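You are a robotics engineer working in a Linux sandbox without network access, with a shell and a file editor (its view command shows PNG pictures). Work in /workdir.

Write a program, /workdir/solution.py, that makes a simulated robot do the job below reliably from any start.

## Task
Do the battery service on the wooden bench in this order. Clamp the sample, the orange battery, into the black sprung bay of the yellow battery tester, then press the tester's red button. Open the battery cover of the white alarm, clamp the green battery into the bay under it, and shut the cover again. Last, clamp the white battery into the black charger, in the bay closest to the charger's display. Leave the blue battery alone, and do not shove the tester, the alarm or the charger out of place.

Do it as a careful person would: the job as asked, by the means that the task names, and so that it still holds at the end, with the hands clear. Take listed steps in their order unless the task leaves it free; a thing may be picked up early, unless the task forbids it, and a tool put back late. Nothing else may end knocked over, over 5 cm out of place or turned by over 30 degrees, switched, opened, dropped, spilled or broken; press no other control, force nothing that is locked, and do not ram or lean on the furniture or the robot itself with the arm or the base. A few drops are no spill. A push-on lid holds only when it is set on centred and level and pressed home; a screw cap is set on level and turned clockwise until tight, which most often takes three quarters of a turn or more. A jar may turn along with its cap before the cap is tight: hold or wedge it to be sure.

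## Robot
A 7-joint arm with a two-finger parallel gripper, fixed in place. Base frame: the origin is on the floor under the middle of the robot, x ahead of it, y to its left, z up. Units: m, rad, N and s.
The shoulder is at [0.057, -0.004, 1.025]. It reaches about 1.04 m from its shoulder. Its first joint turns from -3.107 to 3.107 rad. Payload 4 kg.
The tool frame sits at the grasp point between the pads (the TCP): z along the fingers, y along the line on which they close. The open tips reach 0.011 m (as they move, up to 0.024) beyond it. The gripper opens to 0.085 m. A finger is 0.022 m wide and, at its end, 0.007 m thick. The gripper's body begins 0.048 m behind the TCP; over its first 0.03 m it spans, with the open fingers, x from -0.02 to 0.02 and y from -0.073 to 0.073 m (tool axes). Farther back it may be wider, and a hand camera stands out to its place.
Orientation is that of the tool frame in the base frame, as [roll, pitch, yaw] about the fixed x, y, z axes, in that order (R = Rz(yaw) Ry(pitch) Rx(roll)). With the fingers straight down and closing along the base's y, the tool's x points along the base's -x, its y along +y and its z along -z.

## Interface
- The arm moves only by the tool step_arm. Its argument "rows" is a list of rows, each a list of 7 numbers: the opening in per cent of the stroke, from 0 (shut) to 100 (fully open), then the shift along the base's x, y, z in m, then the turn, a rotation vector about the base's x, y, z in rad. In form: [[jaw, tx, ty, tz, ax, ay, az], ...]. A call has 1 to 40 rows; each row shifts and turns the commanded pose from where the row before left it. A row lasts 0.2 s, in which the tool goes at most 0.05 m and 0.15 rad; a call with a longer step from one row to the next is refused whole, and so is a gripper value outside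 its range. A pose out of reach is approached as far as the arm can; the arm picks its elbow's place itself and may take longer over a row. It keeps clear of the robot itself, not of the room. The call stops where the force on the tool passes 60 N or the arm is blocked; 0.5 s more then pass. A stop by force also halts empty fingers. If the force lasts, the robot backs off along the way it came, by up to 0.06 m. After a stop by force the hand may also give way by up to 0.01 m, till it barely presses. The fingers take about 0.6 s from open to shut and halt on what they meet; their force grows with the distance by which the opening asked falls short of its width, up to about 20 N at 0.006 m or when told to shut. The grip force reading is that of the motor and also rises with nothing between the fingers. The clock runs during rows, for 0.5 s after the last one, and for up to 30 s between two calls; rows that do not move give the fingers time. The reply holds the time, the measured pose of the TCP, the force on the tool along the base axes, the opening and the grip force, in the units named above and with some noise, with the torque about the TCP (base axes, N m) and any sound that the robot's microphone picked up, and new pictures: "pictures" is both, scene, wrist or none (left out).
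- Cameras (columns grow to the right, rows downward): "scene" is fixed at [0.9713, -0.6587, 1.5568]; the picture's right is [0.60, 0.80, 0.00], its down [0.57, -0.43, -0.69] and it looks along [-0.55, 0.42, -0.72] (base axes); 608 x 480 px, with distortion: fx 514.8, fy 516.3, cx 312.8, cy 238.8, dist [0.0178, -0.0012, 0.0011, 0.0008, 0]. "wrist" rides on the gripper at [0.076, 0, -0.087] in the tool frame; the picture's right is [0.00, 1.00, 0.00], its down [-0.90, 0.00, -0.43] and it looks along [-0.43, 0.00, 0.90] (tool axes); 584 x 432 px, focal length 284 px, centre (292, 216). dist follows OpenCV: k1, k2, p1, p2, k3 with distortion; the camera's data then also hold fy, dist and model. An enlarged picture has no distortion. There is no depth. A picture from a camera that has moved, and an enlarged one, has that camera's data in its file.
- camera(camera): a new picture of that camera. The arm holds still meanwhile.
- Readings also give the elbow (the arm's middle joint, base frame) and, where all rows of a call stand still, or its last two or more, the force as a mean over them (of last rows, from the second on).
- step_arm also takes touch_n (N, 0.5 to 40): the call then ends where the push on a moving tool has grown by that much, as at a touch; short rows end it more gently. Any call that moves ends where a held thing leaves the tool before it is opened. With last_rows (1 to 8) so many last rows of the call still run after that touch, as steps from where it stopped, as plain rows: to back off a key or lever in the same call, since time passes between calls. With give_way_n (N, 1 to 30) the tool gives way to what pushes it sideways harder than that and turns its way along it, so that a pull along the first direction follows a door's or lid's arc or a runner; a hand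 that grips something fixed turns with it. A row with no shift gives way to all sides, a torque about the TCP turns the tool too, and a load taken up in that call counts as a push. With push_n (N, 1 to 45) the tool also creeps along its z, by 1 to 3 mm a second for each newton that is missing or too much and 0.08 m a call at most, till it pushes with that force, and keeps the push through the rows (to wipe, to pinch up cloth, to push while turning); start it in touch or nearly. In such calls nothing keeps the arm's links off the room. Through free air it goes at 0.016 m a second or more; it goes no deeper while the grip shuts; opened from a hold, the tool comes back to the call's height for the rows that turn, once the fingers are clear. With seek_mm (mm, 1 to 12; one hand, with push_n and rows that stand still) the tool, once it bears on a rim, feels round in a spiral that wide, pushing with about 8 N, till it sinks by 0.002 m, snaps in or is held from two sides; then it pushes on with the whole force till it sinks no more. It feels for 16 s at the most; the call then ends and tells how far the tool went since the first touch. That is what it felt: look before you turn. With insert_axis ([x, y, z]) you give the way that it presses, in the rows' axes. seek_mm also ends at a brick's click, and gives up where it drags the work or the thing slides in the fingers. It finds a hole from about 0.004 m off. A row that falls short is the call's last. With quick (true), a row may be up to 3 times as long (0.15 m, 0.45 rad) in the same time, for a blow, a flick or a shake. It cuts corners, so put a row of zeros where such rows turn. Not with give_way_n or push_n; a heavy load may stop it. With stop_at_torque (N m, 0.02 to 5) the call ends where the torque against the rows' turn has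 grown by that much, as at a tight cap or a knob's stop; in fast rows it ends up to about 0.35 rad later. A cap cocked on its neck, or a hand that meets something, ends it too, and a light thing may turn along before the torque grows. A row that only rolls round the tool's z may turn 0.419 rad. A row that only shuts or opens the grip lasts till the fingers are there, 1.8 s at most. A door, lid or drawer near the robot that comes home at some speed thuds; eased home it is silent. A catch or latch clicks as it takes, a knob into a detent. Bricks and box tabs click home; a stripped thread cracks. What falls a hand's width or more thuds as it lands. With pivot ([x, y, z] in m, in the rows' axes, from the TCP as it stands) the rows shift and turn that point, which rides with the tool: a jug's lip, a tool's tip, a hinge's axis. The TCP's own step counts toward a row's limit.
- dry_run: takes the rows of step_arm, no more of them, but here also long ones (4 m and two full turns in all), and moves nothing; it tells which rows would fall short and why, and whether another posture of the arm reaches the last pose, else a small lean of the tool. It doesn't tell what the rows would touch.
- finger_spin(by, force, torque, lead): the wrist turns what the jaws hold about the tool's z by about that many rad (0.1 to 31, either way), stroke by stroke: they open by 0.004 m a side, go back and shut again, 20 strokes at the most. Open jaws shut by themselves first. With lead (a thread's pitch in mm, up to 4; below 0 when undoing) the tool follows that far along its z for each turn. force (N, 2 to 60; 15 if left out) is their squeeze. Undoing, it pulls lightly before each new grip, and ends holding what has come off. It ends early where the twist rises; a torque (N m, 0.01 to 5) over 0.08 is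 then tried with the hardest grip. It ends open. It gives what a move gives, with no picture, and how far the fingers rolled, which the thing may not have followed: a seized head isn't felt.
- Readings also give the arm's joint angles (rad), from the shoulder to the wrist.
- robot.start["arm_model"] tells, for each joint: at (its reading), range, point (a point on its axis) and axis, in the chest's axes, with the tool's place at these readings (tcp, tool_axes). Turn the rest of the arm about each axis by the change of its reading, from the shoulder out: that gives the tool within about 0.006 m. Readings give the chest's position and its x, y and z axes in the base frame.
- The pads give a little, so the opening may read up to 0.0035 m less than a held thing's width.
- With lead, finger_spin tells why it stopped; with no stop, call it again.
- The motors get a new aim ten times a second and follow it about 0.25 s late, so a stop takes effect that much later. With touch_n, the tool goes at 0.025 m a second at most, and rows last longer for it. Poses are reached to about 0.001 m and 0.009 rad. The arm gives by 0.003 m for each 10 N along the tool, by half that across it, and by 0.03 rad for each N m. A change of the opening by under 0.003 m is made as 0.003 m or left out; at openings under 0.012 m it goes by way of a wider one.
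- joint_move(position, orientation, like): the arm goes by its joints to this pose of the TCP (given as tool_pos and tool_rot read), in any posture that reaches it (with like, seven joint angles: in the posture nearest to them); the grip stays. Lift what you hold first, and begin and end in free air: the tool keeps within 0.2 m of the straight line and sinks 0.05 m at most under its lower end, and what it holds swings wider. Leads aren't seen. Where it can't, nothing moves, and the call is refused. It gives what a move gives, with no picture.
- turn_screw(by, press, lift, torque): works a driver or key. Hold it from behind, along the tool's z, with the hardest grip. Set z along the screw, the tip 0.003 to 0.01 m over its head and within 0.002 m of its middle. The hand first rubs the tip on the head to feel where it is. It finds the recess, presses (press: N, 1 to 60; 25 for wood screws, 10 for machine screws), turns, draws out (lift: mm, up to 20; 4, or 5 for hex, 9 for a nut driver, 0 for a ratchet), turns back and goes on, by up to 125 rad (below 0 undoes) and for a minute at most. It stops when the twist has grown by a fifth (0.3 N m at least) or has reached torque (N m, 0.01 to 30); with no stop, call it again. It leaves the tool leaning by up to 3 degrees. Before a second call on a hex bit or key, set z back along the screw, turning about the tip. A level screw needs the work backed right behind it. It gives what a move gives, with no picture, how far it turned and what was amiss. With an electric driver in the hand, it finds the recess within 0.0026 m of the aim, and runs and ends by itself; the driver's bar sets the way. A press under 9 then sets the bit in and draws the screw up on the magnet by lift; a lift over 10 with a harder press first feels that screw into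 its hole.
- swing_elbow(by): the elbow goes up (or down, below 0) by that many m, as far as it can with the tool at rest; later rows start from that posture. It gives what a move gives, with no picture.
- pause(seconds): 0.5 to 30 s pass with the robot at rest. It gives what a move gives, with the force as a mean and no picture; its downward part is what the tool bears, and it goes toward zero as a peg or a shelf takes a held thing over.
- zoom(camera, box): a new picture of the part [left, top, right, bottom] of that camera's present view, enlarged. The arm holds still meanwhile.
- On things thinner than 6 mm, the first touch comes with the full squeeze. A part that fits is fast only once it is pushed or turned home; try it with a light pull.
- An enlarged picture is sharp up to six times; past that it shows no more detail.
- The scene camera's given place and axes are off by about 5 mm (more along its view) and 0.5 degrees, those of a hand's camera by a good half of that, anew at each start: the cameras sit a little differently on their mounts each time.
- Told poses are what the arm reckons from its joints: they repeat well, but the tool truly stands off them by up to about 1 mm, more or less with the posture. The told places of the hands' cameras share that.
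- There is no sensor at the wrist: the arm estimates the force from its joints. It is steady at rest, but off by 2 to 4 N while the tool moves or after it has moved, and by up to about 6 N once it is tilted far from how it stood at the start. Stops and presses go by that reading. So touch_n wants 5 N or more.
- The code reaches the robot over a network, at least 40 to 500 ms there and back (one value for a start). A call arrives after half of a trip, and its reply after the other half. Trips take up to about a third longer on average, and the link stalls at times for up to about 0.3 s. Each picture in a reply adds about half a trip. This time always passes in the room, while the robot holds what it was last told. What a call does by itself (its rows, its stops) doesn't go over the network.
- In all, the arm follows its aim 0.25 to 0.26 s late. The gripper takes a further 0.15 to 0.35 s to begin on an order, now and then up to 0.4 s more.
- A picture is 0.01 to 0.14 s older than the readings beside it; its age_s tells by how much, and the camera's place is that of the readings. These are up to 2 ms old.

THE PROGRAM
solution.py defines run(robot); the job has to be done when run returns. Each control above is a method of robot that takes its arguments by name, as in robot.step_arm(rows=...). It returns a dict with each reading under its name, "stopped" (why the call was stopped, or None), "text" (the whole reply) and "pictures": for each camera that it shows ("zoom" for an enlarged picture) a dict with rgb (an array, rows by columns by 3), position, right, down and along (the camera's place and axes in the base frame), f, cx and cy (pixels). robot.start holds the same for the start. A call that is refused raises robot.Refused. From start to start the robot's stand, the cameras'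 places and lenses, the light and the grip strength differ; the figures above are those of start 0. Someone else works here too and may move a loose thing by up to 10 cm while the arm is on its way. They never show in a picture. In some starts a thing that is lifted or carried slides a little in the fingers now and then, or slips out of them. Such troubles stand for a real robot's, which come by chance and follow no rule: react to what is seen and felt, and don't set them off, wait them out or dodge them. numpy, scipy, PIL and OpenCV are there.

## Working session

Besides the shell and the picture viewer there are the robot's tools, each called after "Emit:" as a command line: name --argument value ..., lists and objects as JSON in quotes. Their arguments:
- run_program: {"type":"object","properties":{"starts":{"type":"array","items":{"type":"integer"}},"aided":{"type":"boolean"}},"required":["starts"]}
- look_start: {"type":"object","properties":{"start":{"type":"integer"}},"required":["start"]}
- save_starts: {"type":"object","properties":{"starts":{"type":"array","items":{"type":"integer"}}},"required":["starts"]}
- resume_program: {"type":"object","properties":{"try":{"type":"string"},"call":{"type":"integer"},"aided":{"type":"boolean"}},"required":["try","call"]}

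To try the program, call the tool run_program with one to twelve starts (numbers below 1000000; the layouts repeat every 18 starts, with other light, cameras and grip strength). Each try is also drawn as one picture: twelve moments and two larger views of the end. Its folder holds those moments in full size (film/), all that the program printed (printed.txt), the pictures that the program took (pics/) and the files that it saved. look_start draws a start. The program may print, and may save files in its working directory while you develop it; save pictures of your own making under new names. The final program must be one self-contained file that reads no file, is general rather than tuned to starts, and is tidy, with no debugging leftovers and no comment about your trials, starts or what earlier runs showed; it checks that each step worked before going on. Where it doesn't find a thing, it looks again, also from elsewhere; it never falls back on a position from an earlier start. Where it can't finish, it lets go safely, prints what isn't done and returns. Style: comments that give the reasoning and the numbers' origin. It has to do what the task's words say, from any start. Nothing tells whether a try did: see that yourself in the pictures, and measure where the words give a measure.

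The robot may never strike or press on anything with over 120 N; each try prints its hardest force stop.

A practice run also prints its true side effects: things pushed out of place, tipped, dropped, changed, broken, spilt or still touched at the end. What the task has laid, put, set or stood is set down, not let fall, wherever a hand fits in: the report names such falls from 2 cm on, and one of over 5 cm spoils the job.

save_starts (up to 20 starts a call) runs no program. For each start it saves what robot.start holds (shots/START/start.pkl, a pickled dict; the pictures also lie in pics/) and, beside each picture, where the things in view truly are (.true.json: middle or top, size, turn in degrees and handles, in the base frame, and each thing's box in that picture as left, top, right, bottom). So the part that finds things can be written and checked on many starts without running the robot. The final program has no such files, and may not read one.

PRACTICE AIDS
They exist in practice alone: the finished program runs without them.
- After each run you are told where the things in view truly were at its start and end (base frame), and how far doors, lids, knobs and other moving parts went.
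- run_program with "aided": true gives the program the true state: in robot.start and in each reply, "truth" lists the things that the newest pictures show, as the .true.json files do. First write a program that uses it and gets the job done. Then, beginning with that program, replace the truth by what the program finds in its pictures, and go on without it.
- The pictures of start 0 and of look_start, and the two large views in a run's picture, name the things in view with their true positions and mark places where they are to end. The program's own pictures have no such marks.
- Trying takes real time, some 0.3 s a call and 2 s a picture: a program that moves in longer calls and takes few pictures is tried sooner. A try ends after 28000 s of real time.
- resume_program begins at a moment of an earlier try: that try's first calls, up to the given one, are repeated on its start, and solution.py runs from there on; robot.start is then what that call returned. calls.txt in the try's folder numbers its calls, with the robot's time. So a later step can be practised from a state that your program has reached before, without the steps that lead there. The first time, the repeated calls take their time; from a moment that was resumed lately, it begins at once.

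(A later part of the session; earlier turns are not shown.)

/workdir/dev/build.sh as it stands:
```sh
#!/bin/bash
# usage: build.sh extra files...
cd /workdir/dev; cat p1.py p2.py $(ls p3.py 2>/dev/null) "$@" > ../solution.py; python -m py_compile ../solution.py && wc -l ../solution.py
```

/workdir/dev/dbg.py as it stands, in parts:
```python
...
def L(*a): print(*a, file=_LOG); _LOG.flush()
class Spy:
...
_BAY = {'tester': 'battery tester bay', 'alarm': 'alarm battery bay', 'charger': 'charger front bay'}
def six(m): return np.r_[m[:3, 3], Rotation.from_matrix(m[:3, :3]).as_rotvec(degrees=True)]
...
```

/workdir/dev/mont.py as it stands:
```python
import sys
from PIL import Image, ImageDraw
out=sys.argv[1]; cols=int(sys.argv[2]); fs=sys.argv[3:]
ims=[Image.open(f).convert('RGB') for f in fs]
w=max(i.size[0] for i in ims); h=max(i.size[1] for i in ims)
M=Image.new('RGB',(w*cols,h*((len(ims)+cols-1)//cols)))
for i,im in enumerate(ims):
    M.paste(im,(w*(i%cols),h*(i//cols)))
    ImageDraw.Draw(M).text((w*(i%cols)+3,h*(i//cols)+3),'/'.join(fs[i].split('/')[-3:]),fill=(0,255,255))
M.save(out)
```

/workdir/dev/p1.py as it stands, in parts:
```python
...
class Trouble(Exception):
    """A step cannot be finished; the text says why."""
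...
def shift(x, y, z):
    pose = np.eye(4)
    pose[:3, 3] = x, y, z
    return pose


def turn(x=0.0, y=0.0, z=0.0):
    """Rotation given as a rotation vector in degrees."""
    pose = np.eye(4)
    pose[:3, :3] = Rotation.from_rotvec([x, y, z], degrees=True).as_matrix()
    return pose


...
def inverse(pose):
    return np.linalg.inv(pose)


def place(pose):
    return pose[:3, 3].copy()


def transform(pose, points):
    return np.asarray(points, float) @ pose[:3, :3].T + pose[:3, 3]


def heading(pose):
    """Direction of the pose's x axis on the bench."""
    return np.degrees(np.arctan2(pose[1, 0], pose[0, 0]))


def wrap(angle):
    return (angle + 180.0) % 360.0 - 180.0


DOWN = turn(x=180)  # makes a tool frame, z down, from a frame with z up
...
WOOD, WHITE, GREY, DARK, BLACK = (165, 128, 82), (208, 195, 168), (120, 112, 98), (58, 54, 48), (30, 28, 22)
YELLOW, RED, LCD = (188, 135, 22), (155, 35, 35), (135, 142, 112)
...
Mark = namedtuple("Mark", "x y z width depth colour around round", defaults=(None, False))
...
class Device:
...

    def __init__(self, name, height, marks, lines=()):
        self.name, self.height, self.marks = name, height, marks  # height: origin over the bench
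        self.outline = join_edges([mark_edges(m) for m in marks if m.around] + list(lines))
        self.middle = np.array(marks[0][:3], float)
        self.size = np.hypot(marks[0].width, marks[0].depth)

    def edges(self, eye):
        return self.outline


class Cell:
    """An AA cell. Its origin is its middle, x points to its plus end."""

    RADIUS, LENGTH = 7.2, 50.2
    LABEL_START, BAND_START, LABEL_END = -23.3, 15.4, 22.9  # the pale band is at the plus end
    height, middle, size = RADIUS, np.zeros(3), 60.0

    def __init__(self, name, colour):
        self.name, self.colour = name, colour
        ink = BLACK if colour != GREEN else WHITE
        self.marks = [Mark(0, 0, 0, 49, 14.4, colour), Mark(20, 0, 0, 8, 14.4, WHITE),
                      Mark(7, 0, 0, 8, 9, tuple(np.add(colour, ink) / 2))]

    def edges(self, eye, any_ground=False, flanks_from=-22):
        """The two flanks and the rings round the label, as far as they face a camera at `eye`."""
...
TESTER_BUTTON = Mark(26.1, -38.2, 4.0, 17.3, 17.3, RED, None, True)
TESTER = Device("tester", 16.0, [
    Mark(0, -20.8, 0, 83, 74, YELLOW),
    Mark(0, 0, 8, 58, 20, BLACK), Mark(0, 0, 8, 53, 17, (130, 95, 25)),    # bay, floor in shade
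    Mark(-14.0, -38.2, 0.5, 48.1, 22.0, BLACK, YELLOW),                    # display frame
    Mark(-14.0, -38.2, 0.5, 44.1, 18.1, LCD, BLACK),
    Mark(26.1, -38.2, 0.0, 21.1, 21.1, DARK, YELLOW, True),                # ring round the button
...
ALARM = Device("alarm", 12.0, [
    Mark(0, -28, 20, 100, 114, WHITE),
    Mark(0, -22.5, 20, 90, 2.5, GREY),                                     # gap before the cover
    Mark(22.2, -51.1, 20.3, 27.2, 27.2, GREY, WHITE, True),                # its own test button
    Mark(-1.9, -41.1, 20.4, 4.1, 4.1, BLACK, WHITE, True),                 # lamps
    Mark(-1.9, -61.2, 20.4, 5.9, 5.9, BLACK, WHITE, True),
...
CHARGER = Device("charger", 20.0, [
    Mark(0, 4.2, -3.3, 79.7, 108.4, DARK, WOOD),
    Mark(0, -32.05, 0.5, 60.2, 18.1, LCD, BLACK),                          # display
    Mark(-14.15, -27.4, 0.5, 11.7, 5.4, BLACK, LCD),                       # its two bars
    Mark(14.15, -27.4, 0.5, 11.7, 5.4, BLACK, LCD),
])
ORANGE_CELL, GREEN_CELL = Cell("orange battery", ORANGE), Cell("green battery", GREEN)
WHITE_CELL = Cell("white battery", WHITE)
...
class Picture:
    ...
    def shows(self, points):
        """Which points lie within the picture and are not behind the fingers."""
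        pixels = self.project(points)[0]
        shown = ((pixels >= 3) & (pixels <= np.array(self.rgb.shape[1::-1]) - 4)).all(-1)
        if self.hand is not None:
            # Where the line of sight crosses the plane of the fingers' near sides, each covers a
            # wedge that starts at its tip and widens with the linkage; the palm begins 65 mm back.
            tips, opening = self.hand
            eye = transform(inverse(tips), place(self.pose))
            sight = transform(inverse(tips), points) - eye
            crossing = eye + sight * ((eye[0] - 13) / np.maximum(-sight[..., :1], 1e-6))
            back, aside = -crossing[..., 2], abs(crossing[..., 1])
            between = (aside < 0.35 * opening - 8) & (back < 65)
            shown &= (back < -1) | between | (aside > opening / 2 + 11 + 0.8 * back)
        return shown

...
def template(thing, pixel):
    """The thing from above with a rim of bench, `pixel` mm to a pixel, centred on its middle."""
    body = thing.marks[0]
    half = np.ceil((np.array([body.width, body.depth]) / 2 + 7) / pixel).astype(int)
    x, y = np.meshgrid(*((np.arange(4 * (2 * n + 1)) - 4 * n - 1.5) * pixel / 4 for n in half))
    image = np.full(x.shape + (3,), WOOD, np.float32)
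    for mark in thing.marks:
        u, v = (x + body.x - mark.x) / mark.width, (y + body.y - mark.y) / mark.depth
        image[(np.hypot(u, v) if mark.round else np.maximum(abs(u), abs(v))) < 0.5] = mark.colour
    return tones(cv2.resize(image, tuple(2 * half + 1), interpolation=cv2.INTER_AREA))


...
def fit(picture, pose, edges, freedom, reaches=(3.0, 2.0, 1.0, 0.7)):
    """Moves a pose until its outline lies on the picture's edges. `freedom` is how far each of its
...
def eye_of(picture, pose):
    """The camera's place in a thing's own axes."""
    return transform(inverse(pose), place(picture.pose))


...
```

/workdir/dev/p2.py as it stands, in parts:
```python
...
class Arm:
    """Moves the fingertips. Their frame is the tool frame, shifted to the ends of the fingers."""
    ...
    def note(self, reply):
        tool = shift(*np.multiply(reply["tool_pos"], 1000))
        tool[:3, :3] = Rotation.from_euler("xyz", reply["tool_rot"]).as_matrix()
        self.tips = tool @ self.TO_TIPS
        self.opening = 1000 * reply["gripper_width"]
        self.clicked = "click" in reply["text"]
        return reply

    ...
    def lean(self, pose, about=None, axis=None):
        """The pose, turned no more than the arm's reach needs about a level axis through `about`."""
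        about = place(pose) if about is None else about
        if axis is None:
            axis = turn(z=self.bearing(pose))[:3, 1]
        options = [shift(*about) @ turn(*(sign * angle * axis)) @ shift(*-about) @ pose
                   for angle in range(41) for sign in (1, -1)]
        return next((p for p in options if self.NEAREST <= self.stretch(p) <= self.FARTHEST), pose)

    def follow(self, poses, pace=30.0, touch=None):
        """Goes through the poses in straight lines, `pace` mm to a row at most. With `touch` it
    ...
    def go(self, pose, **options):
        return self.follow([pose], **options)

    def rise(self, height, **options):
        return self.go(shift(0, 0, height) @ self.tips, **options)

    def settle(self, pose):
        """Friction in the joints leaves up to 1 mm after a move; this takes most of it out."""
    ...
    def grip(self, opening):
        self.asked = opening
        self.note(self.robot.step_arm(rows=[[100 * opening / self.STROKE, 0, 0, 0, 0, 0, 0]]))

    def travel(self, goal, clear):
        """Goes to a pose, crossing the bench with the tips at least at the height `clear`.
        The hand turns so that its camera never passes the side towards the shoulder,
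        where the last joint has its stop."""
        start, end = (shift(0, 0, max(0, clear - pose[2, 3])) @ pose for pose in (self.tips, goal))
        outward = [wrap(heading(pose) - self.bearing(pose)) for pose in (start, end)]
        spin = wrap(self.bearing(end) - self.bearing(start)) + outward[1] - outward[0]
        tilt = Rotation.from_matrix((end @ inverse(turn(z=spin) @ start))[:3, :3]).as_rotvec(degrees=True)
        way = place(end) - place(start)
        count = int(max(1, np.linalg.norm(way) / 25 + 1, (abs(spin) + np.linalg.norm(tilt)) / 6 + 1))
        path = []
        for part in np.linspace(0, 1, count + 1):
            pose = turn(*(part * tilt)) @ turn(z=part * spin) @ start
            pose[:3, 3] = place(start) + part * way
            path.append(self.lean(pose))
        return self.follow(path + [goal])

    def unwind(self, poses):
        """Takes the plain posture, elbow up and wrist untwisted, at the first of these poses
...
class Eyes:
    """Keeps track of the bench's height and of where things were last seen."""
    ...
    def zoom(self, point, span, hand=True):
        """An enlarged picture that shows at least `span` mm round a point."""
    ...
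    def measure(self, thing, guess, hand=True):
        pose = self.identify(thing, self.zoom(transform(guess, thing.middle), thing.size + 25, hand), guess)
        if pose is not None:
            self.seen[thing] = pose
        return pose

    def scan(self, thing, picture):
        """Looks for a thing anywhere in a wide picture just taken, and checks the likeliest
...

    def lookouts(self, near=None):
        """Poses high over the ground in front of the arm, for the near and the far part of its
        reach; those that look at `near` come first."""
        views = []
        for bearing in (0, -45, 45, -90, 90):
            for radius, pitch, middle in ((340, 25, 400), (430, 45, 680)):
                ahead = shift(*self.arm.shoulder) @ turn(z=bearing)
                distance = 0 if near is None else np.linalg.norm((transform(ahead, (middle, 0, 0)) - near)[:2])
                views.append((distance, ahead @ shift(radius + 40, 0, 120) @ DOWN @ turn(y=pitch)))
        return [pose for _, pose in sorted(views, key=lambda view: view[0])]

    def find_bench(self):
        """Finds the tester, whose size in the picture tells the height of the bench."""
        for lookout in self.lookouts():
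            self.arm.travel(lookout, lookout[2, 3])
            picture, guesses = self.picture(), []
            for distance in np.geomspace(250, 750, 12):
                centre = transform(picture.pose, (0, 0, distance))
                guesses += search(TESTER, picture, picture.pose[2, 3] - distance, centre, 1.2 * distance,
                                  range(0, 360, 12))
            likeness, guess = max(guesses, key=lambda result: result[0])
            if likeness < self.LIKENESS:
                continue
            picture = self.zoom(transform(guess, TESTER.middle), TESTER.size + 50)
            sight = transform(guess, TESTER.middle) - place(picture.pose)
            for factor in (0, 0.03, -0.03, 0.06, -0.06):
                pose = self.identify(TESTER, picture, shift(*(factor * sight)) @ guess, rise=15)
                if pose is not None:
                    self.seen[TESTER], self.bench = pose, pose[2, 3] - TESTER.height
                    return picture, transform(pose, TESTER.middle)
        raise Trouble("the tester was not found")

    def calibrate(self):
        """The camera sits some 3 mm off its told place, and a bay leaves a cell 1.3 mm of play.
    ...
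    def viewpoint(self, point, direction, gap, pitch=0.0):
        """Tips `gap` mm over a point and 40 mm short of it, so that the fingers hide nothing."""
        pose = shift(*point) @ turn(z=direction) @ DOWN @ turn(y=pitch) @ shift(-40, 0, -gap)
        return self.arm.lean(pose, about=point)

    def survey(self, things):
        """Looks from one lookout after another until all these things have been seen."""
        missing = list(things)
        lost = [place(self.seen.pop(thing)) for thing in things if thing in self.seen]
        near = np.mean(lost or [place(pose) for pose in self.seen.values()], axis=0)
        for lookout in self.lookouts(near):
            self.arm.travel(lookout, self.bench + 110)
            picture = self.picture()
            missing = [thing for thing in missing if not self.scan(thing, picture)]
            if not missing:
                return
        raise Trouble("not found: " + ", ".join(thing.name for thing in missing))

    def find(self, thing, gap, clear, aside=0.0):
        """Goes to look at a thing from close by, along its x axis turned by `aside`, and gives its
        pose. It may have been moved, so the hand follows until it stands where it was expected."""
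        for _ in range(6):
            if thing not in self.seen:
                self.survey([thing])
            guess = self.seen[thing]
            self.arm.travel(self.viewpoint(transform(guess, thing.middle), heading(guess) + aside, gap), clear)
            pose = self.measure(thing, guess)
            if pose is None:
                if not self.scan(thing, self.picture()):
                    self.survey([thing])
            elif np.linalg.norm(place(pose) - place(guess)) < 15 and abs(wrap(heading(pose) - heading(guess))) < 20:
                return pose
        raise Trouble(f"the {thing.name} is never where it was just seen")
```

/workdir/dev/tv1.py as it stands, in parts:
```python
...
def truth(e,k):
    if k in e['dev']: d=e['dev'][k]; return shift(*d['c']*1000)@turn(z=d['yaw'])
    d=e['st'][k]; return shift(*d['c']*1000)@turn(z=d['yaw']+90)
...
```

```bash
cd /workdir; head -75 runs/009_start1/log.txt | cut -c1-190; ls runs/009_start1/pics | grep png | tr '\n' ' '; python dev/mont.py /tmp/a.png 3 $(ls runs/009_start1/pics/*wrist.png | sed -n '3,8p')
```

```text
1 camera __init__<run<<module><_run_code
2 unwind<run<<module><_run_code t8 [ 445.1    1.6 1124.5] F [-2.4 -1.9  2.7] w85.3 q [0.1 1.3 1.6 0. ] 
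3 travel<find_bench<calibrate t10 [ 445.     3.1 1145.3] F [-0.6 -3.7 -0.7] w85.3 q [ 0.   1.7  1.2 -0. ] 
4 camera picture<find_bench<calibrate<run
5 zoom zoom<find_bench<calibrate<run
      search tester [(0.68, 447.0, -29.0, 882.0, 40)]
      fit [445.1 -32.4 865.6] 44.8 1.0
      fit [445.1 -32.4 865.6] 44.8 1.0
      ERR tester [-1.9  4.6 -0.4] -0.2
6 travel<calibrate<run t26 [393.9 -42.3 919.1] F [0.4 0.3 0.5] w85.3 q [0.1 2.4 0.4 0.1] 
7 zoom zoom<calibrate<run<<module>
      search tester [(0.66, 448.0, -33.0, 866.0, 40)]
      fit [446.  -34.3 865.6] 44.8 0.97
      fit [446.  -34.3 865.6] 44.8 0.97
      ERR tester [-1.   2.7 -0.4] -0.2
8 travel<calibrate<run t31 [464.   -7.2 941.2] F [-1.6 -1.4  0.3] w85.3 q [ 0.1  1.8  1.1 -1.6] 
9 zoom zoom<calibrate<run<<module>
      search tester [(0.7, 453.0, -30.0, 866.0, 40)]
      fit [450.3 -32.2 866.4] 44.7 0.99
      fit [446.3 -36.2 866.4] 44.7 0.62
      ERR tester [3.3 4.8 0.4] -0.3
10 travel<calibrate<run t36 [419.2 -44.2 941.1] F [-1.9  0.4  0.8] w85.3 q [-0.2  1.9  1.  -0. ] 
11 zoom zoom<calibrate<run<<module>
      search tester [(0.72, 446.0, -31.0, 866.0, 40)]
      fit [445.8 -33.7 866.6] 44.6 1.0
      fit [445.8 -33.7 866.6] 44.6 1.0
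      ERR tester [-1.2  3.3  0.6] -0.4
12 travel<calibrate<run t40 [455.6 -87.  940.8] F [ 0.  -0.7  0.6] w85.3 q [-0.5  1.7  1.1  1.5] 
13 zoom zoom<calibrate<run<<module>
      search tester [(0.69, 448.0, -38.0, 866.0, 40)]
      fit [446.5 -38.7 866.7] 44.6 1.0
      fit [442.5 -34.9 857.7] 47.8 0.19
      ERR tester [-0.5 -1.7  0.7] -0.4
14 travel<survey<run t46 [ 445.     2.4 1144.8] F [-0.4 -1.   0. ] w85.3 q [-0.4  1.7  1.2  0.1] 
15 camera picture<survey<run<<module>
      search alarm [(0.32, 718.0, -115.0, 864.0, -30), (0.28, 366.0, -26.0, 864.0, 140), (0.26, 539.0, 8.0, 864.0, -130)]
      search charger [(0.5, 642.0, -400.0, 872.0, 40), (0.48, 274.0, 46.0, 872.0, 180), (0.34, 339.0, 79.0, 872.0, 120)]
16 zoom zoom<measure<scan<survey
      search charger [(0.43, 644.0, -403.0, 872.0, 50)]
      search orange battery [(0.82, 413.0, -239.0, 859.0, -140), (0.47, 444.0, -69.0, 859.0, -140), (0.47, 468.0, -95.0, 859.0, -140)]
17 zoom zoom<measure<scan<survey
      search orange battery [(0.8, 414.0, -239.0, 859.0, -130)]
      fit [ 415.5 -236.2  858.8] -134.9 0.97
      ERR orange battery [2.5 0.8 1.8] 0.1
      search green battery [(0.52, 766.0, -53.0, 859.0, -130), (0.27, 771.0, 48.0, 859.0, -140), (0.25, 750.0, -276.0, 859.0, -60)]
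18 zoom zoom<measure<scan<survey
      search green battery [(0.54, 768.0, -53.0, 859.0, -130)]
      fit [766.9 -52.1 858.8] -132.2 0.39
      search white battery [(0.6, 341.0, -424.0, 859.0, 0), (0.52, 661.0, -50.0, 859.0, 50), (0.48, 699.0, -98.0, 859.0, -120)]
19 zoom zoom<measure<scan<survey
      search white battery [(0.59, 341.0, -429.0, 859.0, 0)]
      fit [ 341.3 -428.6  858.8] -1.2 0.3
20 zoom zoom<measure<scan<survey
      search white battery [(0.47, 660.0, -49.0, 859.0, -130)]
21 travel<survey<run t63 [ 333.6 -267.3 1144.7] F [-0.8  1.3  0.2] w85.3 q [-0.1  1.7  1.2  0. ] 
22 camera picture<survey<run<<module>
      search alarm [(0.79, 353.0, -487.0, 864.0, -140), (0.26, 556.0, -324.0, 864.0, 130), (0.25, 669.0, -431.0, 864.0, -140)]
23 zoom zoom<measure<scan<survey
      search alarm [(0.66, 351.0, -487.0, 864.0, -140)]
      fit [ 351.5 -485.8  863.6] -135.4 0.98
      fit [ 349.6 -490.2  863.6] -140.3 0.53
      ERR alarm [ 0.5 -0.8  1.6] -0.4
      search charger [(0.52, 631.0, -381.0, 872.0, 140), (0.42, 824.0, -205.0, 872.0, 60), (0.33, 695.0, -311.0, 872.0, -30)]
24 zoom zoom<measure<scan<survey
      search charger [(0.45, 631.0, -383.0, 872.0, 140)]
      search green battery [(0.4, 271.0, -284.0, 859.0, 40), (0.23, 744.0, -251.0, 859.0, -160), (0.22, 490.0, -61.0, 859.0, -160)]
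      search white battery [(0.67, 339.0, -159.0, 859.0, -140), (0.59, 536.0, -531.0, 859.0, 40), (0.57, 663.0, -44.0, 859.0, -130)]
25 zoom zoom<measure<scan<survey
      search white battery [(0.6, 339.0, -159.0, 859.0, -140)]
      fit [ 337.2 -159.4  858.8] -134.9 0.89
      ERR white battery [ 1.2 -0.4  1.8] 0.1
26 travel<survey<run t76 [ 535.9    2.9 1145.5] F [-0.3 -0.6 -0.8] w85.3 q [-0.4  1.9  0.6  0.1] 
27 camera picture<survey<run<<module>
      search charger [(0.58, 650.0, -405.0, 872.0, -120), (0.53, 1016.0, 45.0, 872.0, -140), (0.39, 1100.0, -23.0, 872.0, 180)]
28 zoom zoom<measure<scan<survey
000_scene.png 000_wrist.png 001_wrist.png 005_wrist.png 006_zoom.png 009_zoom.png 012_zoom.png 014_zoom.png 017_zoom.png 020_wrist.png 021_zoom.png 022_zoom.png 024_zoom.png 025_zoom.png 027_zoom.png 029_wrist.png 030_zoom.png 032_zoom.png 033_zoom.png 036_wrist.png 037_zoom.png 039_zoom.png 040_zoom.png 041_zoom.png 044_wrist.png 045_zoom.png 048_wrist.png 049_zoom.png 052_wrist.png 055_wrist.png 056_zoom.png 057_zoom.png 060_wrist.png 061_zoom.png 064_wrist.png 065_zoom.png 068_wrist.png 069_zoom.png 070_zoom.png 
```

View /tmp/a.png

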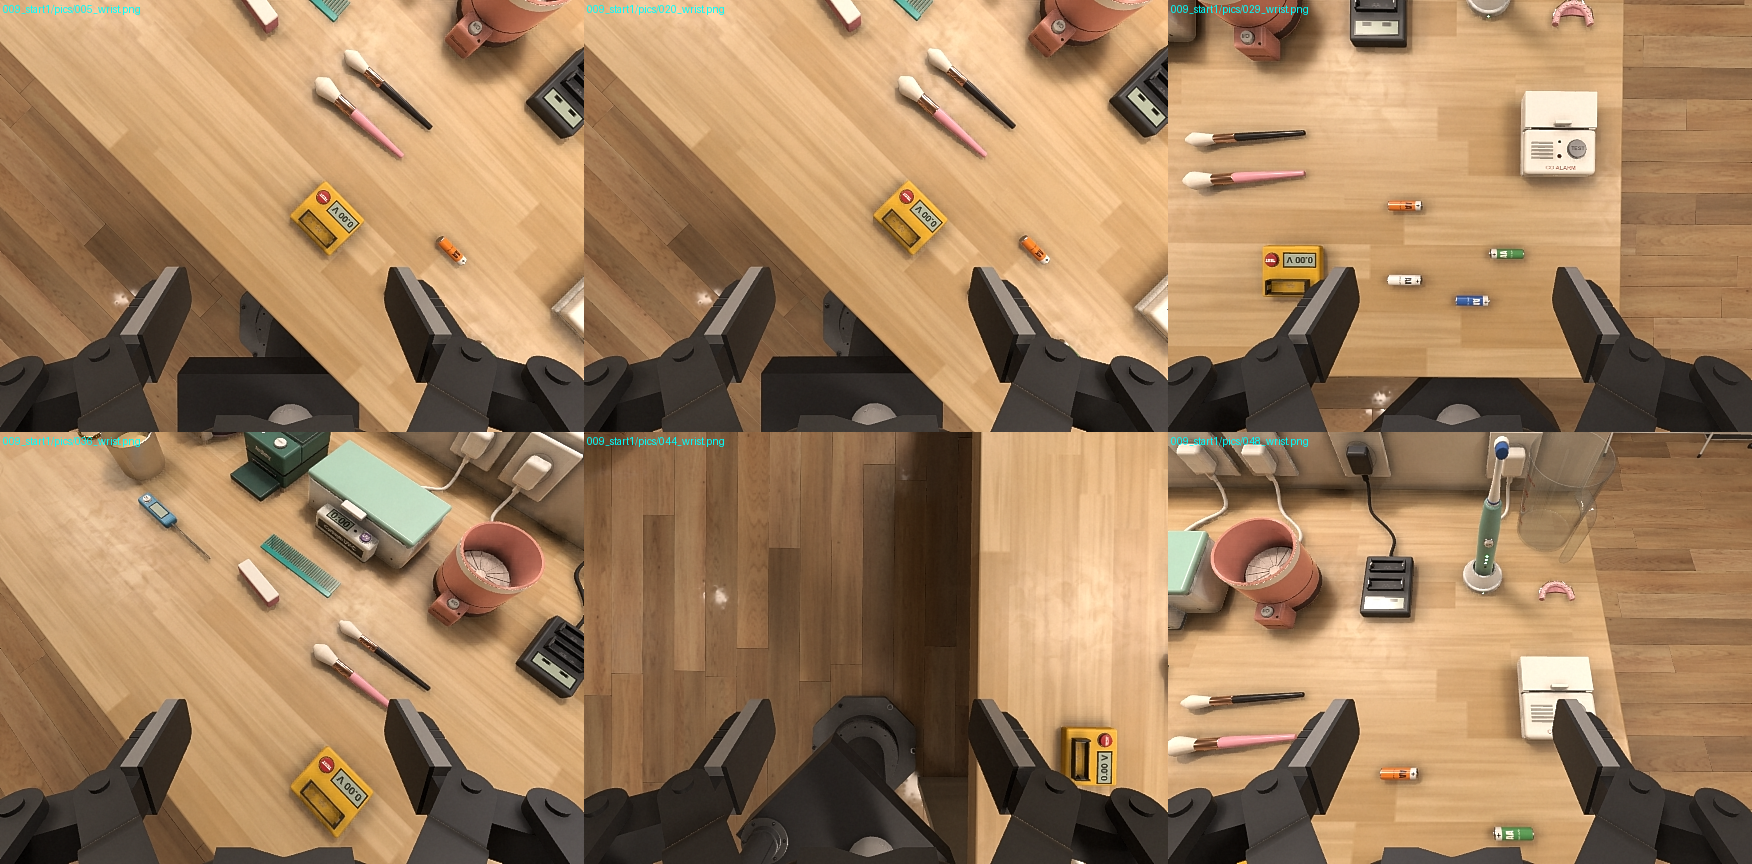

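```bash
cd /workdir; grep -B1 -A3 "search charger" runs/009_start13/log.txt | grep -A3 zoom | cut -c1-150 | head -40; python dev/mont.py /tmp/a.png 3 runs/009_start1/pics/{021,032,037,049}_zoom.png $(ls runs/009_start13/pics/*.png | awk '/04[5-9]|05[0-4]/' | head -5)
```

```text
16 zoom zoom<measure<scan<survey
      search orange battery [(0.57, 419.0, -241.0, 856.0, -110)]
--
      fit [ 348.4 -490.5  861. ] -140.4 0.51
--
22 zoom zoom<measure<scan<survey
      search orange battery [(0.6, 411.0, -233.0, 856.0, -130)]
--
      fit [1038.4 -130.5  861. ] -130.0 0.0
--
30 zoom zoom<measure<scan<survey
      search charger [(0.53, 648.0, -410.0, 869.0, -130)]
      fit [ 645.2 -410.4  869. ] -131.1 0.26
      fit [ 648.  -400.6  869. ] -118.5 0.12
31 zoom zoom<measure<scan<survey
      search charger [(0.46, 1021.0, 59.0, 869.0, -140)]
      search orange battery [(0.44, 452.0, -56.0, 856.0, -90), (0.44, 470.0, -10.0, 856.0, 130), (0.42, 622.0, -74.0, 856.0, 30)]
32 travel<survey<run t89 [ 333.1  265.3 1145.6] F [ 0.7 -0.6  0.1] w85.2 q [-0.6  1.7  1.2  0.3] 
--
34 zoom zoom<measure<scan<survey
      search charger [(0.26, 190.0, 194.0, 869.0, -150)]
      search orange battery [(0.4, 273.0, 102.0, 856.0, 110), (0.38, 321.0, 179.0, 856.0, 180), (0.32, 294.0, 124.0, 856.0, 140)]
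35 travel<survey<run t100 [ 396.7 -335.7 1144.7] F [2.5 2.9 1.7] w85.2 q [ 0.2  1.9  0.6 -0.1] 
--
37 zoom zoom<measure<scan<survey
      search charger [(0.53, 665.0, -419.0, 869.0, 130)]
      fit [ 665.1 -419.2  869. ] 134.8 0.24
      fit [ 641.1 -414.4  869. ] -140.5 0.26
--
44 zoom zoom<measure<scan<survey
      search charger [(0.55, 80.0, -528.0, 869.0, -40)]
      fit [  81.3 -526.8  869. ] -42.9 0.18
      fit [  81.3 -526.8  869. ] -42.9 0.18
45 zoom zoom<measure<scan<survey
      search charger [(0.48, 18.0, -218.0, 869.0, -50)]
46 travel<survey<run t128 [  64.3  -74.7 1145.2] F [ 2.2 -1.   1.3] w85.2 q [-0.1  1.9  2.  -2.4] out of reach, approached as far as the arm can: row 
47 camera picture<survey<run<<module>
--
48 zoom zoom<measure<scan<survey
      search charger [(0.49, -18.0, -71.0, 869.0, 0)]
```

View /tmp/a.png

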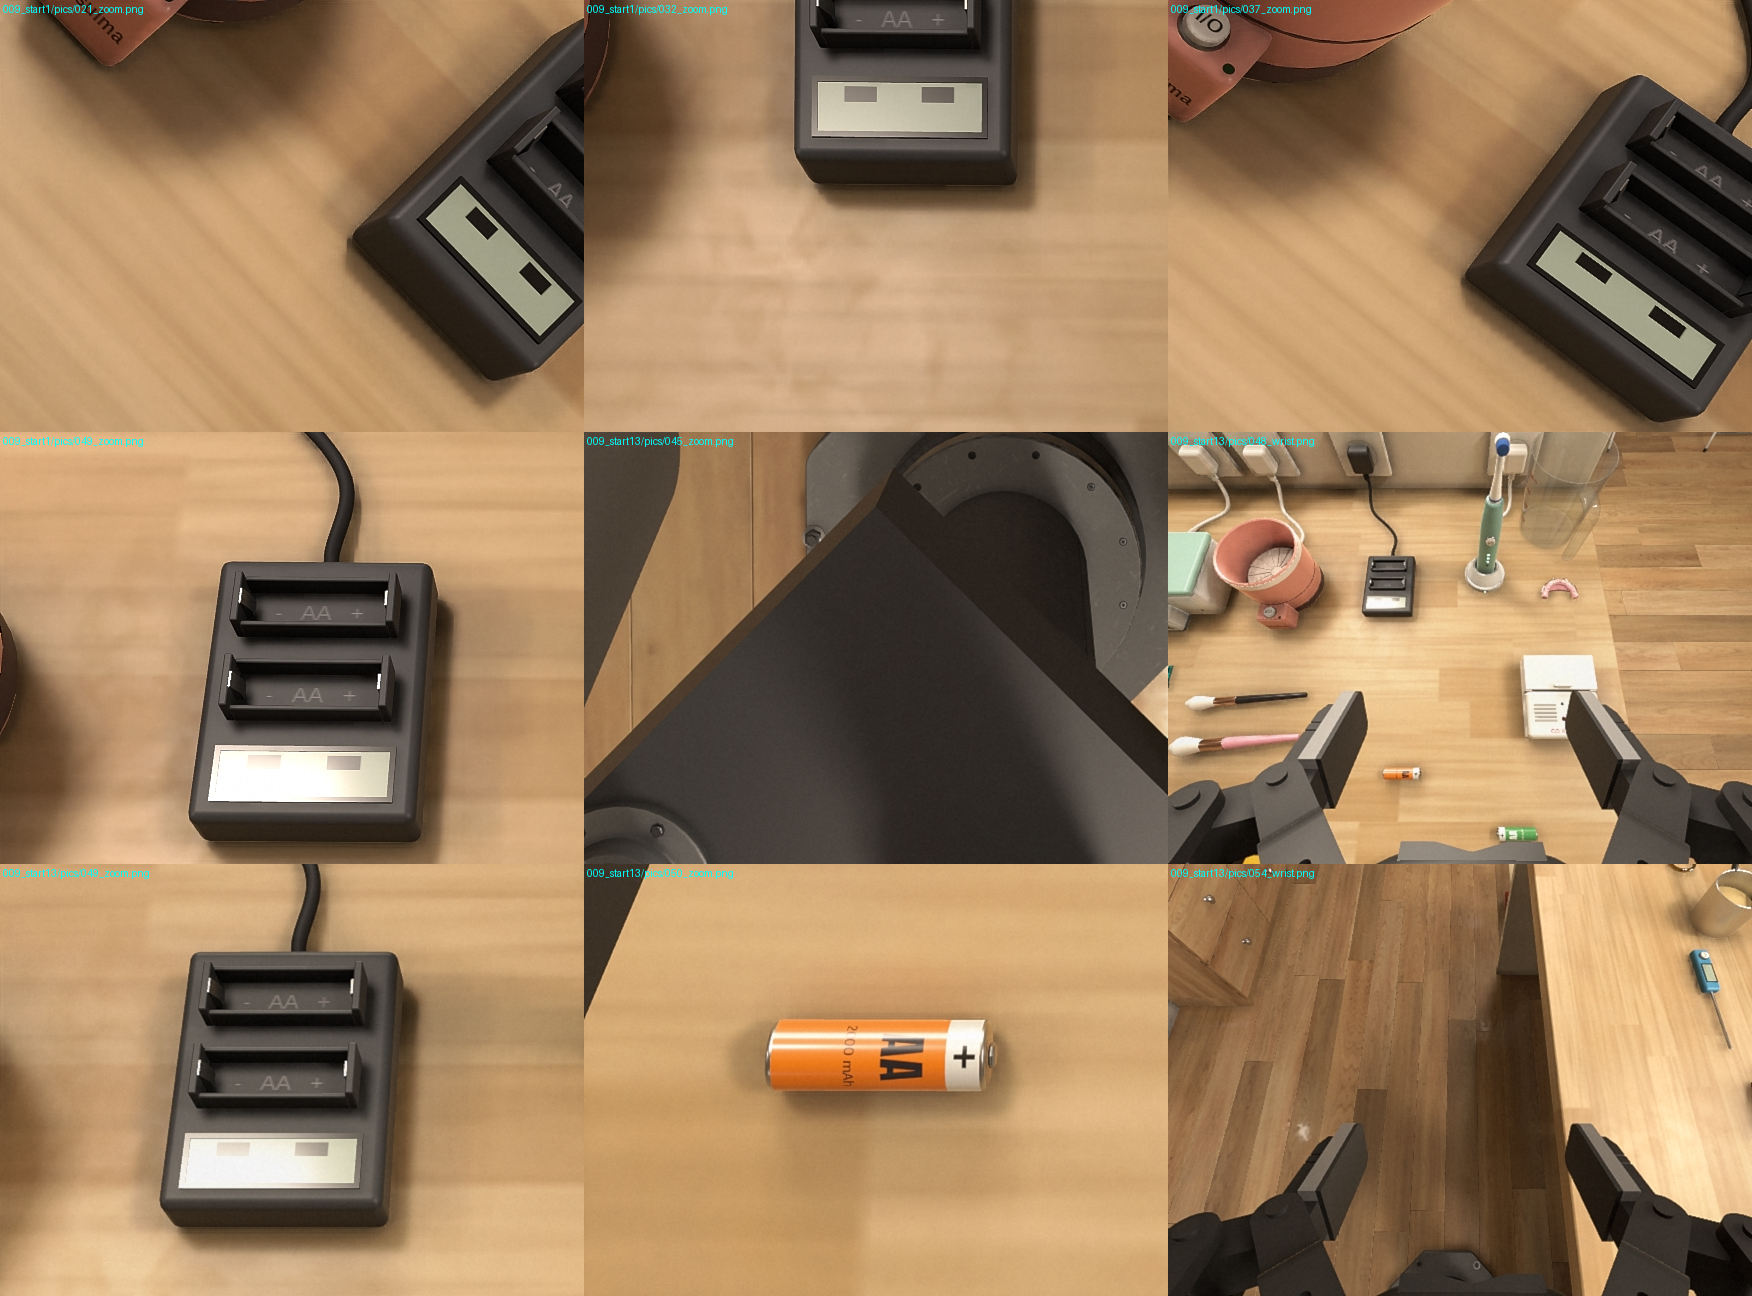

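```bash
cd /workdir/dev; python - <<'E'
s=open('p1.py').read()
s=s.replace('''    def __init__(self, name, height, marks, lines=()):
        self.name, self.height, self.marks = name, height, marks  # height: origin over the bench
''','''    def __init__(self, name, height, marks, lines=(), rim=7.0):
        self.name, self.marks = name, marks
        self.height = height  # of the origin over the bench
        self.rim = rim        # how much bench round it belongs to its template
''')
s=s.replace("height, middle, size = RADIUS, np.zeros(3), 60.0","height, rim, middle, size = RADIUS, 7.0, np.zeros(3), 60.0")
s=s.replace("np.array([body.width, body.depth]) / 2 + 7)","np.array([body.width, body.depth]) / 2 + thing.rim)")
s=s.replace("Mark(0, 4.2, -3.3, 79.7, 108.4, DARK, WOOD),","Mark(0, 4.2, 0, 80, 108, DARK),")
s=s.replace('''    Mark(14.15, -27.4, 0.5, 11.7, 5.4, BLACK, LCD),
])''','''    Mark(14.15, -27.4, 0.5, 11.7, 5.4, BLACK, LCD),
], rim=-5.0)  # seen at a slant, its dark sides would blur the outline''')
s=s.replace('''            between = (aside < 0.35 * opening - 8) & (back < 65)
            shown &= (back < -1) | between | (aside > opening / 2 + 11 + 0.8 * back)
''','''            before = back < 13 * (opening / 85) ** 2 - 1  # the tips draw back as they open
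            between = (aside < opening / 2 * np.maximum(0.66, 1 - back / 120) - 3) & (back < 65)
            shown &= before | between | (aside > opening / 2 + 11 + 0.8 * back)
''')
open('p1.py','w').write(s)
s=open('p2.py').read()
s=s.replace("for bearing in (0, -45, 45, -90, 90):","for bearing in (0, -30, 30, -60, 60):")
old=s[s.index("        way = place(end) - place(start)\n        count = int(max(1, np.linalg.norm(way) / 25"):s.index("        return self.follow(path + [goal])")]
new='''        count = int(max(np.linalg.norm(place(end) - place(start)) / 25, (abs(spin) + np.linalg.norm(tilt)) / 6) + 1)
        arms = [transform(turn(z=-self.bearing(pose)), place(pose) - self.shoulder) for pose in (start, end)]
        path = []
        for part in np.linspace(0, 1, count + 1):
            pose = turn(*(part * tilt)) @ turn(z=part * spin) @ start
            pose[:3, 3] = self.shoulder + transform(turn(z=self.bearing(start) + part * swing),
                                                    arms[0] + part * (arms[1] - arms[0]))
            path.append(self.lean(pose))
'''
s=s.replace(old,new).replace("        spin = wrap(self.bearing(end) - self.bearing(start)) + outward[1] - outward[0]\n","        swing = wrap(self.bearing(end) - self.bearing(start))\n        spin = swing + outward[1] - outward[0]\n")
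s=s.replace('''"""Goes to a pose, crossing the bench with the tips at least at the height `clear`.
        The hand turns so that its camera never passes the side towards the shoulder,
        where the last joint has its stop."""''','''"""Goes to a pose on an arc round the shoulder, with the tips at least at the height `clear`.
        The hand turns so that its camera never passes the side towards the shoulder,
        where the last joint has its stop."""''')
s=s.replace('''        options = [shift(*about) @ turn(*(sign * angle * axis)) @ shift(*-about) @ pose
                   for angle in range(41) for sign in (1, -1)]''','''        options = (shift(*about) @ turn(*(sign * angle * axis)) @ shift(*-about) @ pose
                   for angle in range(41) for sign in (1, -1))''')
old=s[s.index("    def lookouts("):s.index("    def find_bench(")]
new='''    def lookouts(self, interest):
        """Goes through poses high over the near and the far part of the arm's reach, each time
        to the one left that looks nearest to the point that `interest()` gives."""
        views = []
        for bearing in (0, -30, 30, -60, 60):
            ahead = shift(*self.arm.shoulder) @ turn(z=bearing)
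            for radius, pitch, gaze in ((380, 25, 420), (470, 45, 650)):
                views.append((transform(ahead, (gaze, 0, 0)), ahead @ shift(radius, 0, 120) @ DOWN @ turn(y=pitch)))
        while views:
            _, pose = views.pop(np.argmin([np.linalg.norm((gaze - interest())[:2]) for gaze, _ in views]))
            self.arm.travel(pose, pose[2, 3])
            yield self.picture()

'''
s=s.replace(old,new)
s=s.replace('''        for lookout in self.lookouts():
            self.arm.travel(lookout, lookout[2, 3])
            picture, guesses = self.picture(), []
''','''        for picture in self.lookouts(lambda: self.arm.shoulder + (420, 0, 0)):
            guesses = []
''')
old=s[s.index("    def survey("):]
new='''    def survey(self, things):
        """Looks from one lookout after another until all these things have been seen: first where
        they were lost, or else round the things that are known."""
        lost = [self.seen.pop(thing) for thing in things if thing in self.seen]
        for picture in self.lookouts(lambda: np.mean([place(p) for p in lost or self.seen.values()], axis=0)):
            things = [thing for thing in things if not self.scan(thing, picture)]
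            if not things:
                return
        raise Trouble("not found: " + ", ".join(thing.name for thing in things))

    def find(self, thing, gap, clear, aside=0.0):
        """Goes to look at a thing from close by, along its x axis turned by `aside`, and gives its
        pose. It may have been moved, so the hand follows until it stands where it was expected.
        Glare can wash out a display; a second look is taken at another angle."""
        if thing not in self.seen:
            self.survey([thing])
        misses = 0
        for _ in range(10):
            guess = self.seen[thing]
            pitch = (0, 14, -12)[misses % 3]
            self.arm.travel(self.viewpoint(transform(guess, thing.middle), heading(guess) + aside,
                                           gap + abs(pitch), pitch), clear)
            pose = self.measure(thing, guess)
            if pose is None:
                misses += 1
                if not self.scan(thing, self.picture()) and misses % 3 == 0:
                    self.survey([thing])
            elif np.linalg.norm(place(pose) - place(guess)) < 15 and abs(wrap(heading(pose) - heading(guess))) < 20:
                return pose
        raise Trouble(f"the {thing.name} is never where it was just seen")
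'''
s=s.replace(old,new); open('p2.py','w').write(s)
E
cat > t2.py <<'E'

GRIP = shift(0, 0, -4) @ DOWN @ turn(y=8) @ shift(10, 0, 0)
def tcell(robot, near, frame=None):
    t = min(robot.cells, key=lambda t: np.linalg.norm(np.array(t['centre']) * 1000 - near))
    c = np.array(t['centre']) * 1000
    return (c if frame is None else transform(inverse(frame), c)), t['yaw'], t.get('tilt')
def tbay(robot, dev):
    t = robot.truth[_BAY[dev.name]]; return shift(*np.array(t['top']) * 1000) @ turn(z=t['yaw'])
def pick(robot, arm, eyes, cell):
    pose = eyes.find(cell, 45, eyes.bench + 90); arm.grip(24)
    tips = pose @ inverse(GRIP)
    arm.go(shift(0, 0, 18) @ tips); pose = eyes.measure(cell, pose, hand=False); tips = pose @ inverse(GRIP)
    arm.settle(shift(0, 0, 18) @ tips)
    arm.go(shift(0, 0, 2) @ tips, touch=6); arm.go(shift(0, 0, -14) @ tips, pace=1.0, touch=6)
    L('TOUCH rel', six(inverse(tips) @ arm.tips), 'abs', arm.tips[2, 3]); print('touch', round(arm.tips[2, 3] - tips[2, 3], 1), round(arm.tips[2, 3], 1), round(eyes.bench, 1))
    tips[2, 3] = arm.tips[2, 3] + 2.0
    arm.settle(tips); arm.grip(0); arm.rise(45)
def inhand(robot, arm, eyes, cell):
    g = arm.tips @ GRIP; pic = eyes.zoom(place(g), 60, hand=False)
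    a, q = fit(pic, g, cell.edges(eye_of(pic, g), True, 6), (3, 2, 0, 0, 0, 0))
    b, q2 = fit(pic, g, cell.edges(eye_of(pic, g), True, 6), (3, 2, 2, 0, 4, 0))
    L('INHAND', six(inverse(g) @ a), round(q, 2), six(inverse(g) @ b), round(q2, 2), 'truth', tcell(robot, place(g), g))
    return inverse(arm.tips) @ a
def lay(robot, arm, eyes, cell, dev):
    bay = eyes.find(dev, 50, eyes.bench + 60); grip = inhand(robot, arm, eyes, cell)
    rest = bay @ shift(-1.5, 0, 12.6) @ turn(y=11)
    up = shift(0, 0, 30)
    tips = inverse(up) @ arm.lean(up @ rest @ inverse(grip), place(up @ rest), rest[:3, 0])
    x, y = np.meshgrid((-10, 10), np.r_[np.linspace(-14, -7, 15), np.linspace(7, 14, 15)])
    ends = transform(inverse(bay) @ tips, np.stack([x, y, 0 * x], -1))
    lift = max(0, 8.8 - ends[abs(ends[..., 1]) < 10.5][:, 2].min()); tips = shift(0, 0, lift) @ tips
    L('LAY lift', lift, 'lean', np.degrees(np.arccos(-tips[2, 2])))
    arm.go(shift(0, 0, 30 - lift) @ tips); arm.settle(shift(0, 0, 9 - lift) @ tips)
    arm.go(tips, pace=1.5, touch=6); L('  off', six(inverse(bay) @ arm.tips)[:3] - six(inverse(bay) @ tips)[:3])
    eyes.zoom(place(bay), 90); L('  down', tcell(robot, place(bay), tbay(robot, dev)), six(inverse(bay) @ tbay(robot, dev)))
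    arm.go(shift(*3.0 * bay[:3, 0]) @ arm.tips, pace=1.0); eyes.zoom(place(bay), 90); L('  slid', tcell(robot, place(bay), tbay(robot, dev)), six(inverse(bay) @ tbay(robot, dev)))
    arm.grip(18.5); arm.go(arm.tips @ shift(0, 0, -30), pace=6)
def clamp(robot, arm, eyes, cell, dev, force=20):
    old = eyes.seen[dev]; bay = eyes.find(dev, 50, eyes.bench + 60); eyes.zoom(place(bay), 70)
    L('  laid', tcell(robot, place(bay), tbay(robot, dev)), 'moved', six(inverse(old) @ bay))
    arm.grip(7)
    centre = transform(bay, (-9, 0, 7.2)); up = shift(0, 0, 22)
    tips = inverse(up) @ arm.lean(up @ bay @ shift(-9, 0, 13.5) @ DOWN, centre + (0, 0, 22), bay[:3, 0])
    arm.go(shift(0, 0, 22) @ tips); arm.settle(shift(0, 0, 14) @ tips)
    for i in range(12):
        arm.note(robot.step_arm(rows=[[7 / .85, 0, 0, -0.001, 0, 0, 0]] * 3))
        F = bay[:3, :3].T @ robot.last['force']
        L('   press', six(inverse(bay) @ arm.tips) - six(inverse(bay) @ tips), 'F', F)
        if F[2] > force: break
    arm.rise(60, pace=8)
    old = bay; bay = eyes.find(dev, 50, eyes.bench + 60); eyes.zoom(place(bay), 70)
    L('  pressed', tcell(robot, place(bay), tbay(robot, dev)), 'moved', six(inverse(old) @ bay)); print(dev.name, tcell(robot, place(bay), tbay(robot, dev)))
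def button(robot, arm, eyes):
    bay = eyes.seen[TESTER]; arm.grip(0)
    tips = bay @ shift(*TESTER_BUTTON[:3]) @ DOWN
    arm.go(shift(0, 0, 30) @ tips); arm.settle(shift(0, 0, 4) @ tips)
    for i in range(12):
        arm.note(robot.step_arm(rows=[[0, 0, 0, -0.0015, 0, 0, 0]]))
        F = bay[:3, :3].T @ robot.last['force']; eyes.zoom(transform(bay, (0, -38, 0)), 90)
        L('   button', six(inverse(bay) @ arm.tips) - six(inverse(bay) @ tips), 'F', F, {k: v for k, v in robot.truth.get('battery tester test button', {}).items() if k in ('at', 'slid', 'joint', 'open', 'opened')})
        if F[2] > 15: break
    arm.rise(60, pace=8); eyes.find(TESTER, 50, eyes.bench + 60); L(robot.truth.get('battery tester test button'))
def run(robot):
    robot = Spy(robot); arm = Arm(robot); eyes = Eyes(robot, arm)
    z = max(arm.tips[2, 3], arm.shoulder[2] + 100) - arm.shoulder[2]
    opts = [shift(*arm.shoulder) @ turn(z=b) @ shift(r, 0, z) @ DOWN for b in (0, -25, 25, -50) for r in (380, 450)]
    ok = arm.unwind(opts)
    eyes.calibrate(); print('cal', six(eyes.mount), round(eyes.bench, 1), robot.n)
    eyes.survey([ALARM, CHARGER, ORANGE_CELL, GREEN_CELL, WHITE_CELL]); print('survey', robot.n, robot.last['clock'])
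    for cell, dev in ((ORANGE_CELL, TESTER), (WHITE_CELL, CHARGER)):
        pick(robot, arm, eyes, cell); inhand(robot, arm, eyes, cell); lay(robot, arm, eyes, cell, dev); clamp(robot, arm, eyes, cell, dev)
        if dev is TESTER: button(robot, arm, eyes)
E
./build.sh dbg.py t2.py
```

```text
765 ../solution.py
```

Emit:
run_program --starts '[0]' --aided true

```text
start 0: the program crashed; ended at 105 s after 67 calls; force stops 0; side effects: none; picture: runs/010_start0/film.png
truly, at the start (base frame, m): rechargeable battery middle [0.519, -0.273, 0.857], turned 135.0 degrees; battery tester bay top [0.553, -0.072, 0.866], turned 45.0 degrees; battery tester test button middle [0.598, -0.081, 0.868], slid to -0.0 (shut 0.0, open 0.002); alarm battery cover middle [0.458, -0.522, 0.882], turned to -0.0 degrees (shut 0.0, open 105.0); rechargeable battery middle [0.364, -0.329, 0.857], turned -45.0 degrees; alarm battery bay top [0.457, -0.521, 0.862], turned -135.0 degrees; rechargeable battery middle [0.442, -0.195, 0.857], turned 135.0 degrees; charger front bay top [0.749, -0.446, 0.87], turned -135.0 degrees; battery tester middle [0.567, -0.087, 0.863], turned 45.0 degrees; blusher brush middle [0.714, -0.134, 0.863], turned 50.0 degrees; rechargeable battery middle [0.35, -0.244, 0.857], turned 135.0 degrees
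truly, at the end (base frame, m): rechargeable battery middle [0.519, -0.273, 0.857], turned 135.0 degrees; battery tester bay top [0.553, -0.072, 0.866], turned 45.0 degrees; battery tester test button middle [0.598, -0.081, 0.868], slid to -0.0 (shut 0.0, open 0.002); alarm battery cover middle [0.458, -0.522, 0.882], turned to -0.0 degrees (shut 0.0, open 105.0); rechargeable battery middle [0.364, -0.329, 0.857], turned -45.0 degrees; alarm battery bay top [0.457, -0.521, 0.862], turned -135.0 degrees; rechargeable battery middle [0.442, -0.195, 0.857], turned 135.0 degrees; charger front bay top [0.749, -0.446, 0.87], turned -135.0 degrees
truly, parts that move: battery tester test button slides from 0 (shut) to 2 (open) mm: -0 at the start, -0 to -0 on the way, -0 at the end; alarm battery cover turns from 0 (shut) to 105 (open) degrees: -0 at the start, -0 to -0 on the way, -0 at the end; battery tester bay spring slides from 0 (shut) to 2 (open) mm: -0 at the start, -0 to -0 on the way, -0 at the end; alarm test button slides from 0 (shut) to 2 (open) mm: -0 at the start, -0 to -0 on the way, -0 at the end; steriliser box start button slides from 0 (shut) to 2 (open) mm: -0 at the start, -0 to -0 on the way, -0 at the end; brush washer ribbed disc turns from 0 (shut) to 360 (open) degrees: -0 at the start, -0 to -0 on the way, -0 at the end; electric toothbrush power button slides from 0 (shut) to 2 (open) mm: -0 at the start, -0 to -0 on the way, -0 at the end
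cal [ 0.9 -0.9 -2.   0.2 -0.1 -0.1] 849.5 13
Traceback (most recent call last):
  File "solution.py", line 762, in run
    eyes.survey([ALARM, CHARGER, ORANGE_CELL, GREEN_CELL, WHITE_CELL]); print('survey', robot.n, robot.last['clock'])
    ~~~~~~~~~~~^^^^^^^^^^^^^^^^^^^^^^^^^^^^^^^^^^^^^^^^^^^^^^^^^^^^^^^
  File "solution.py", line 621, in survey
    raise Trouble("not found: " + ", ".join(thing.name for thing in things))
<run_path>.Trouble: not found: charger
```

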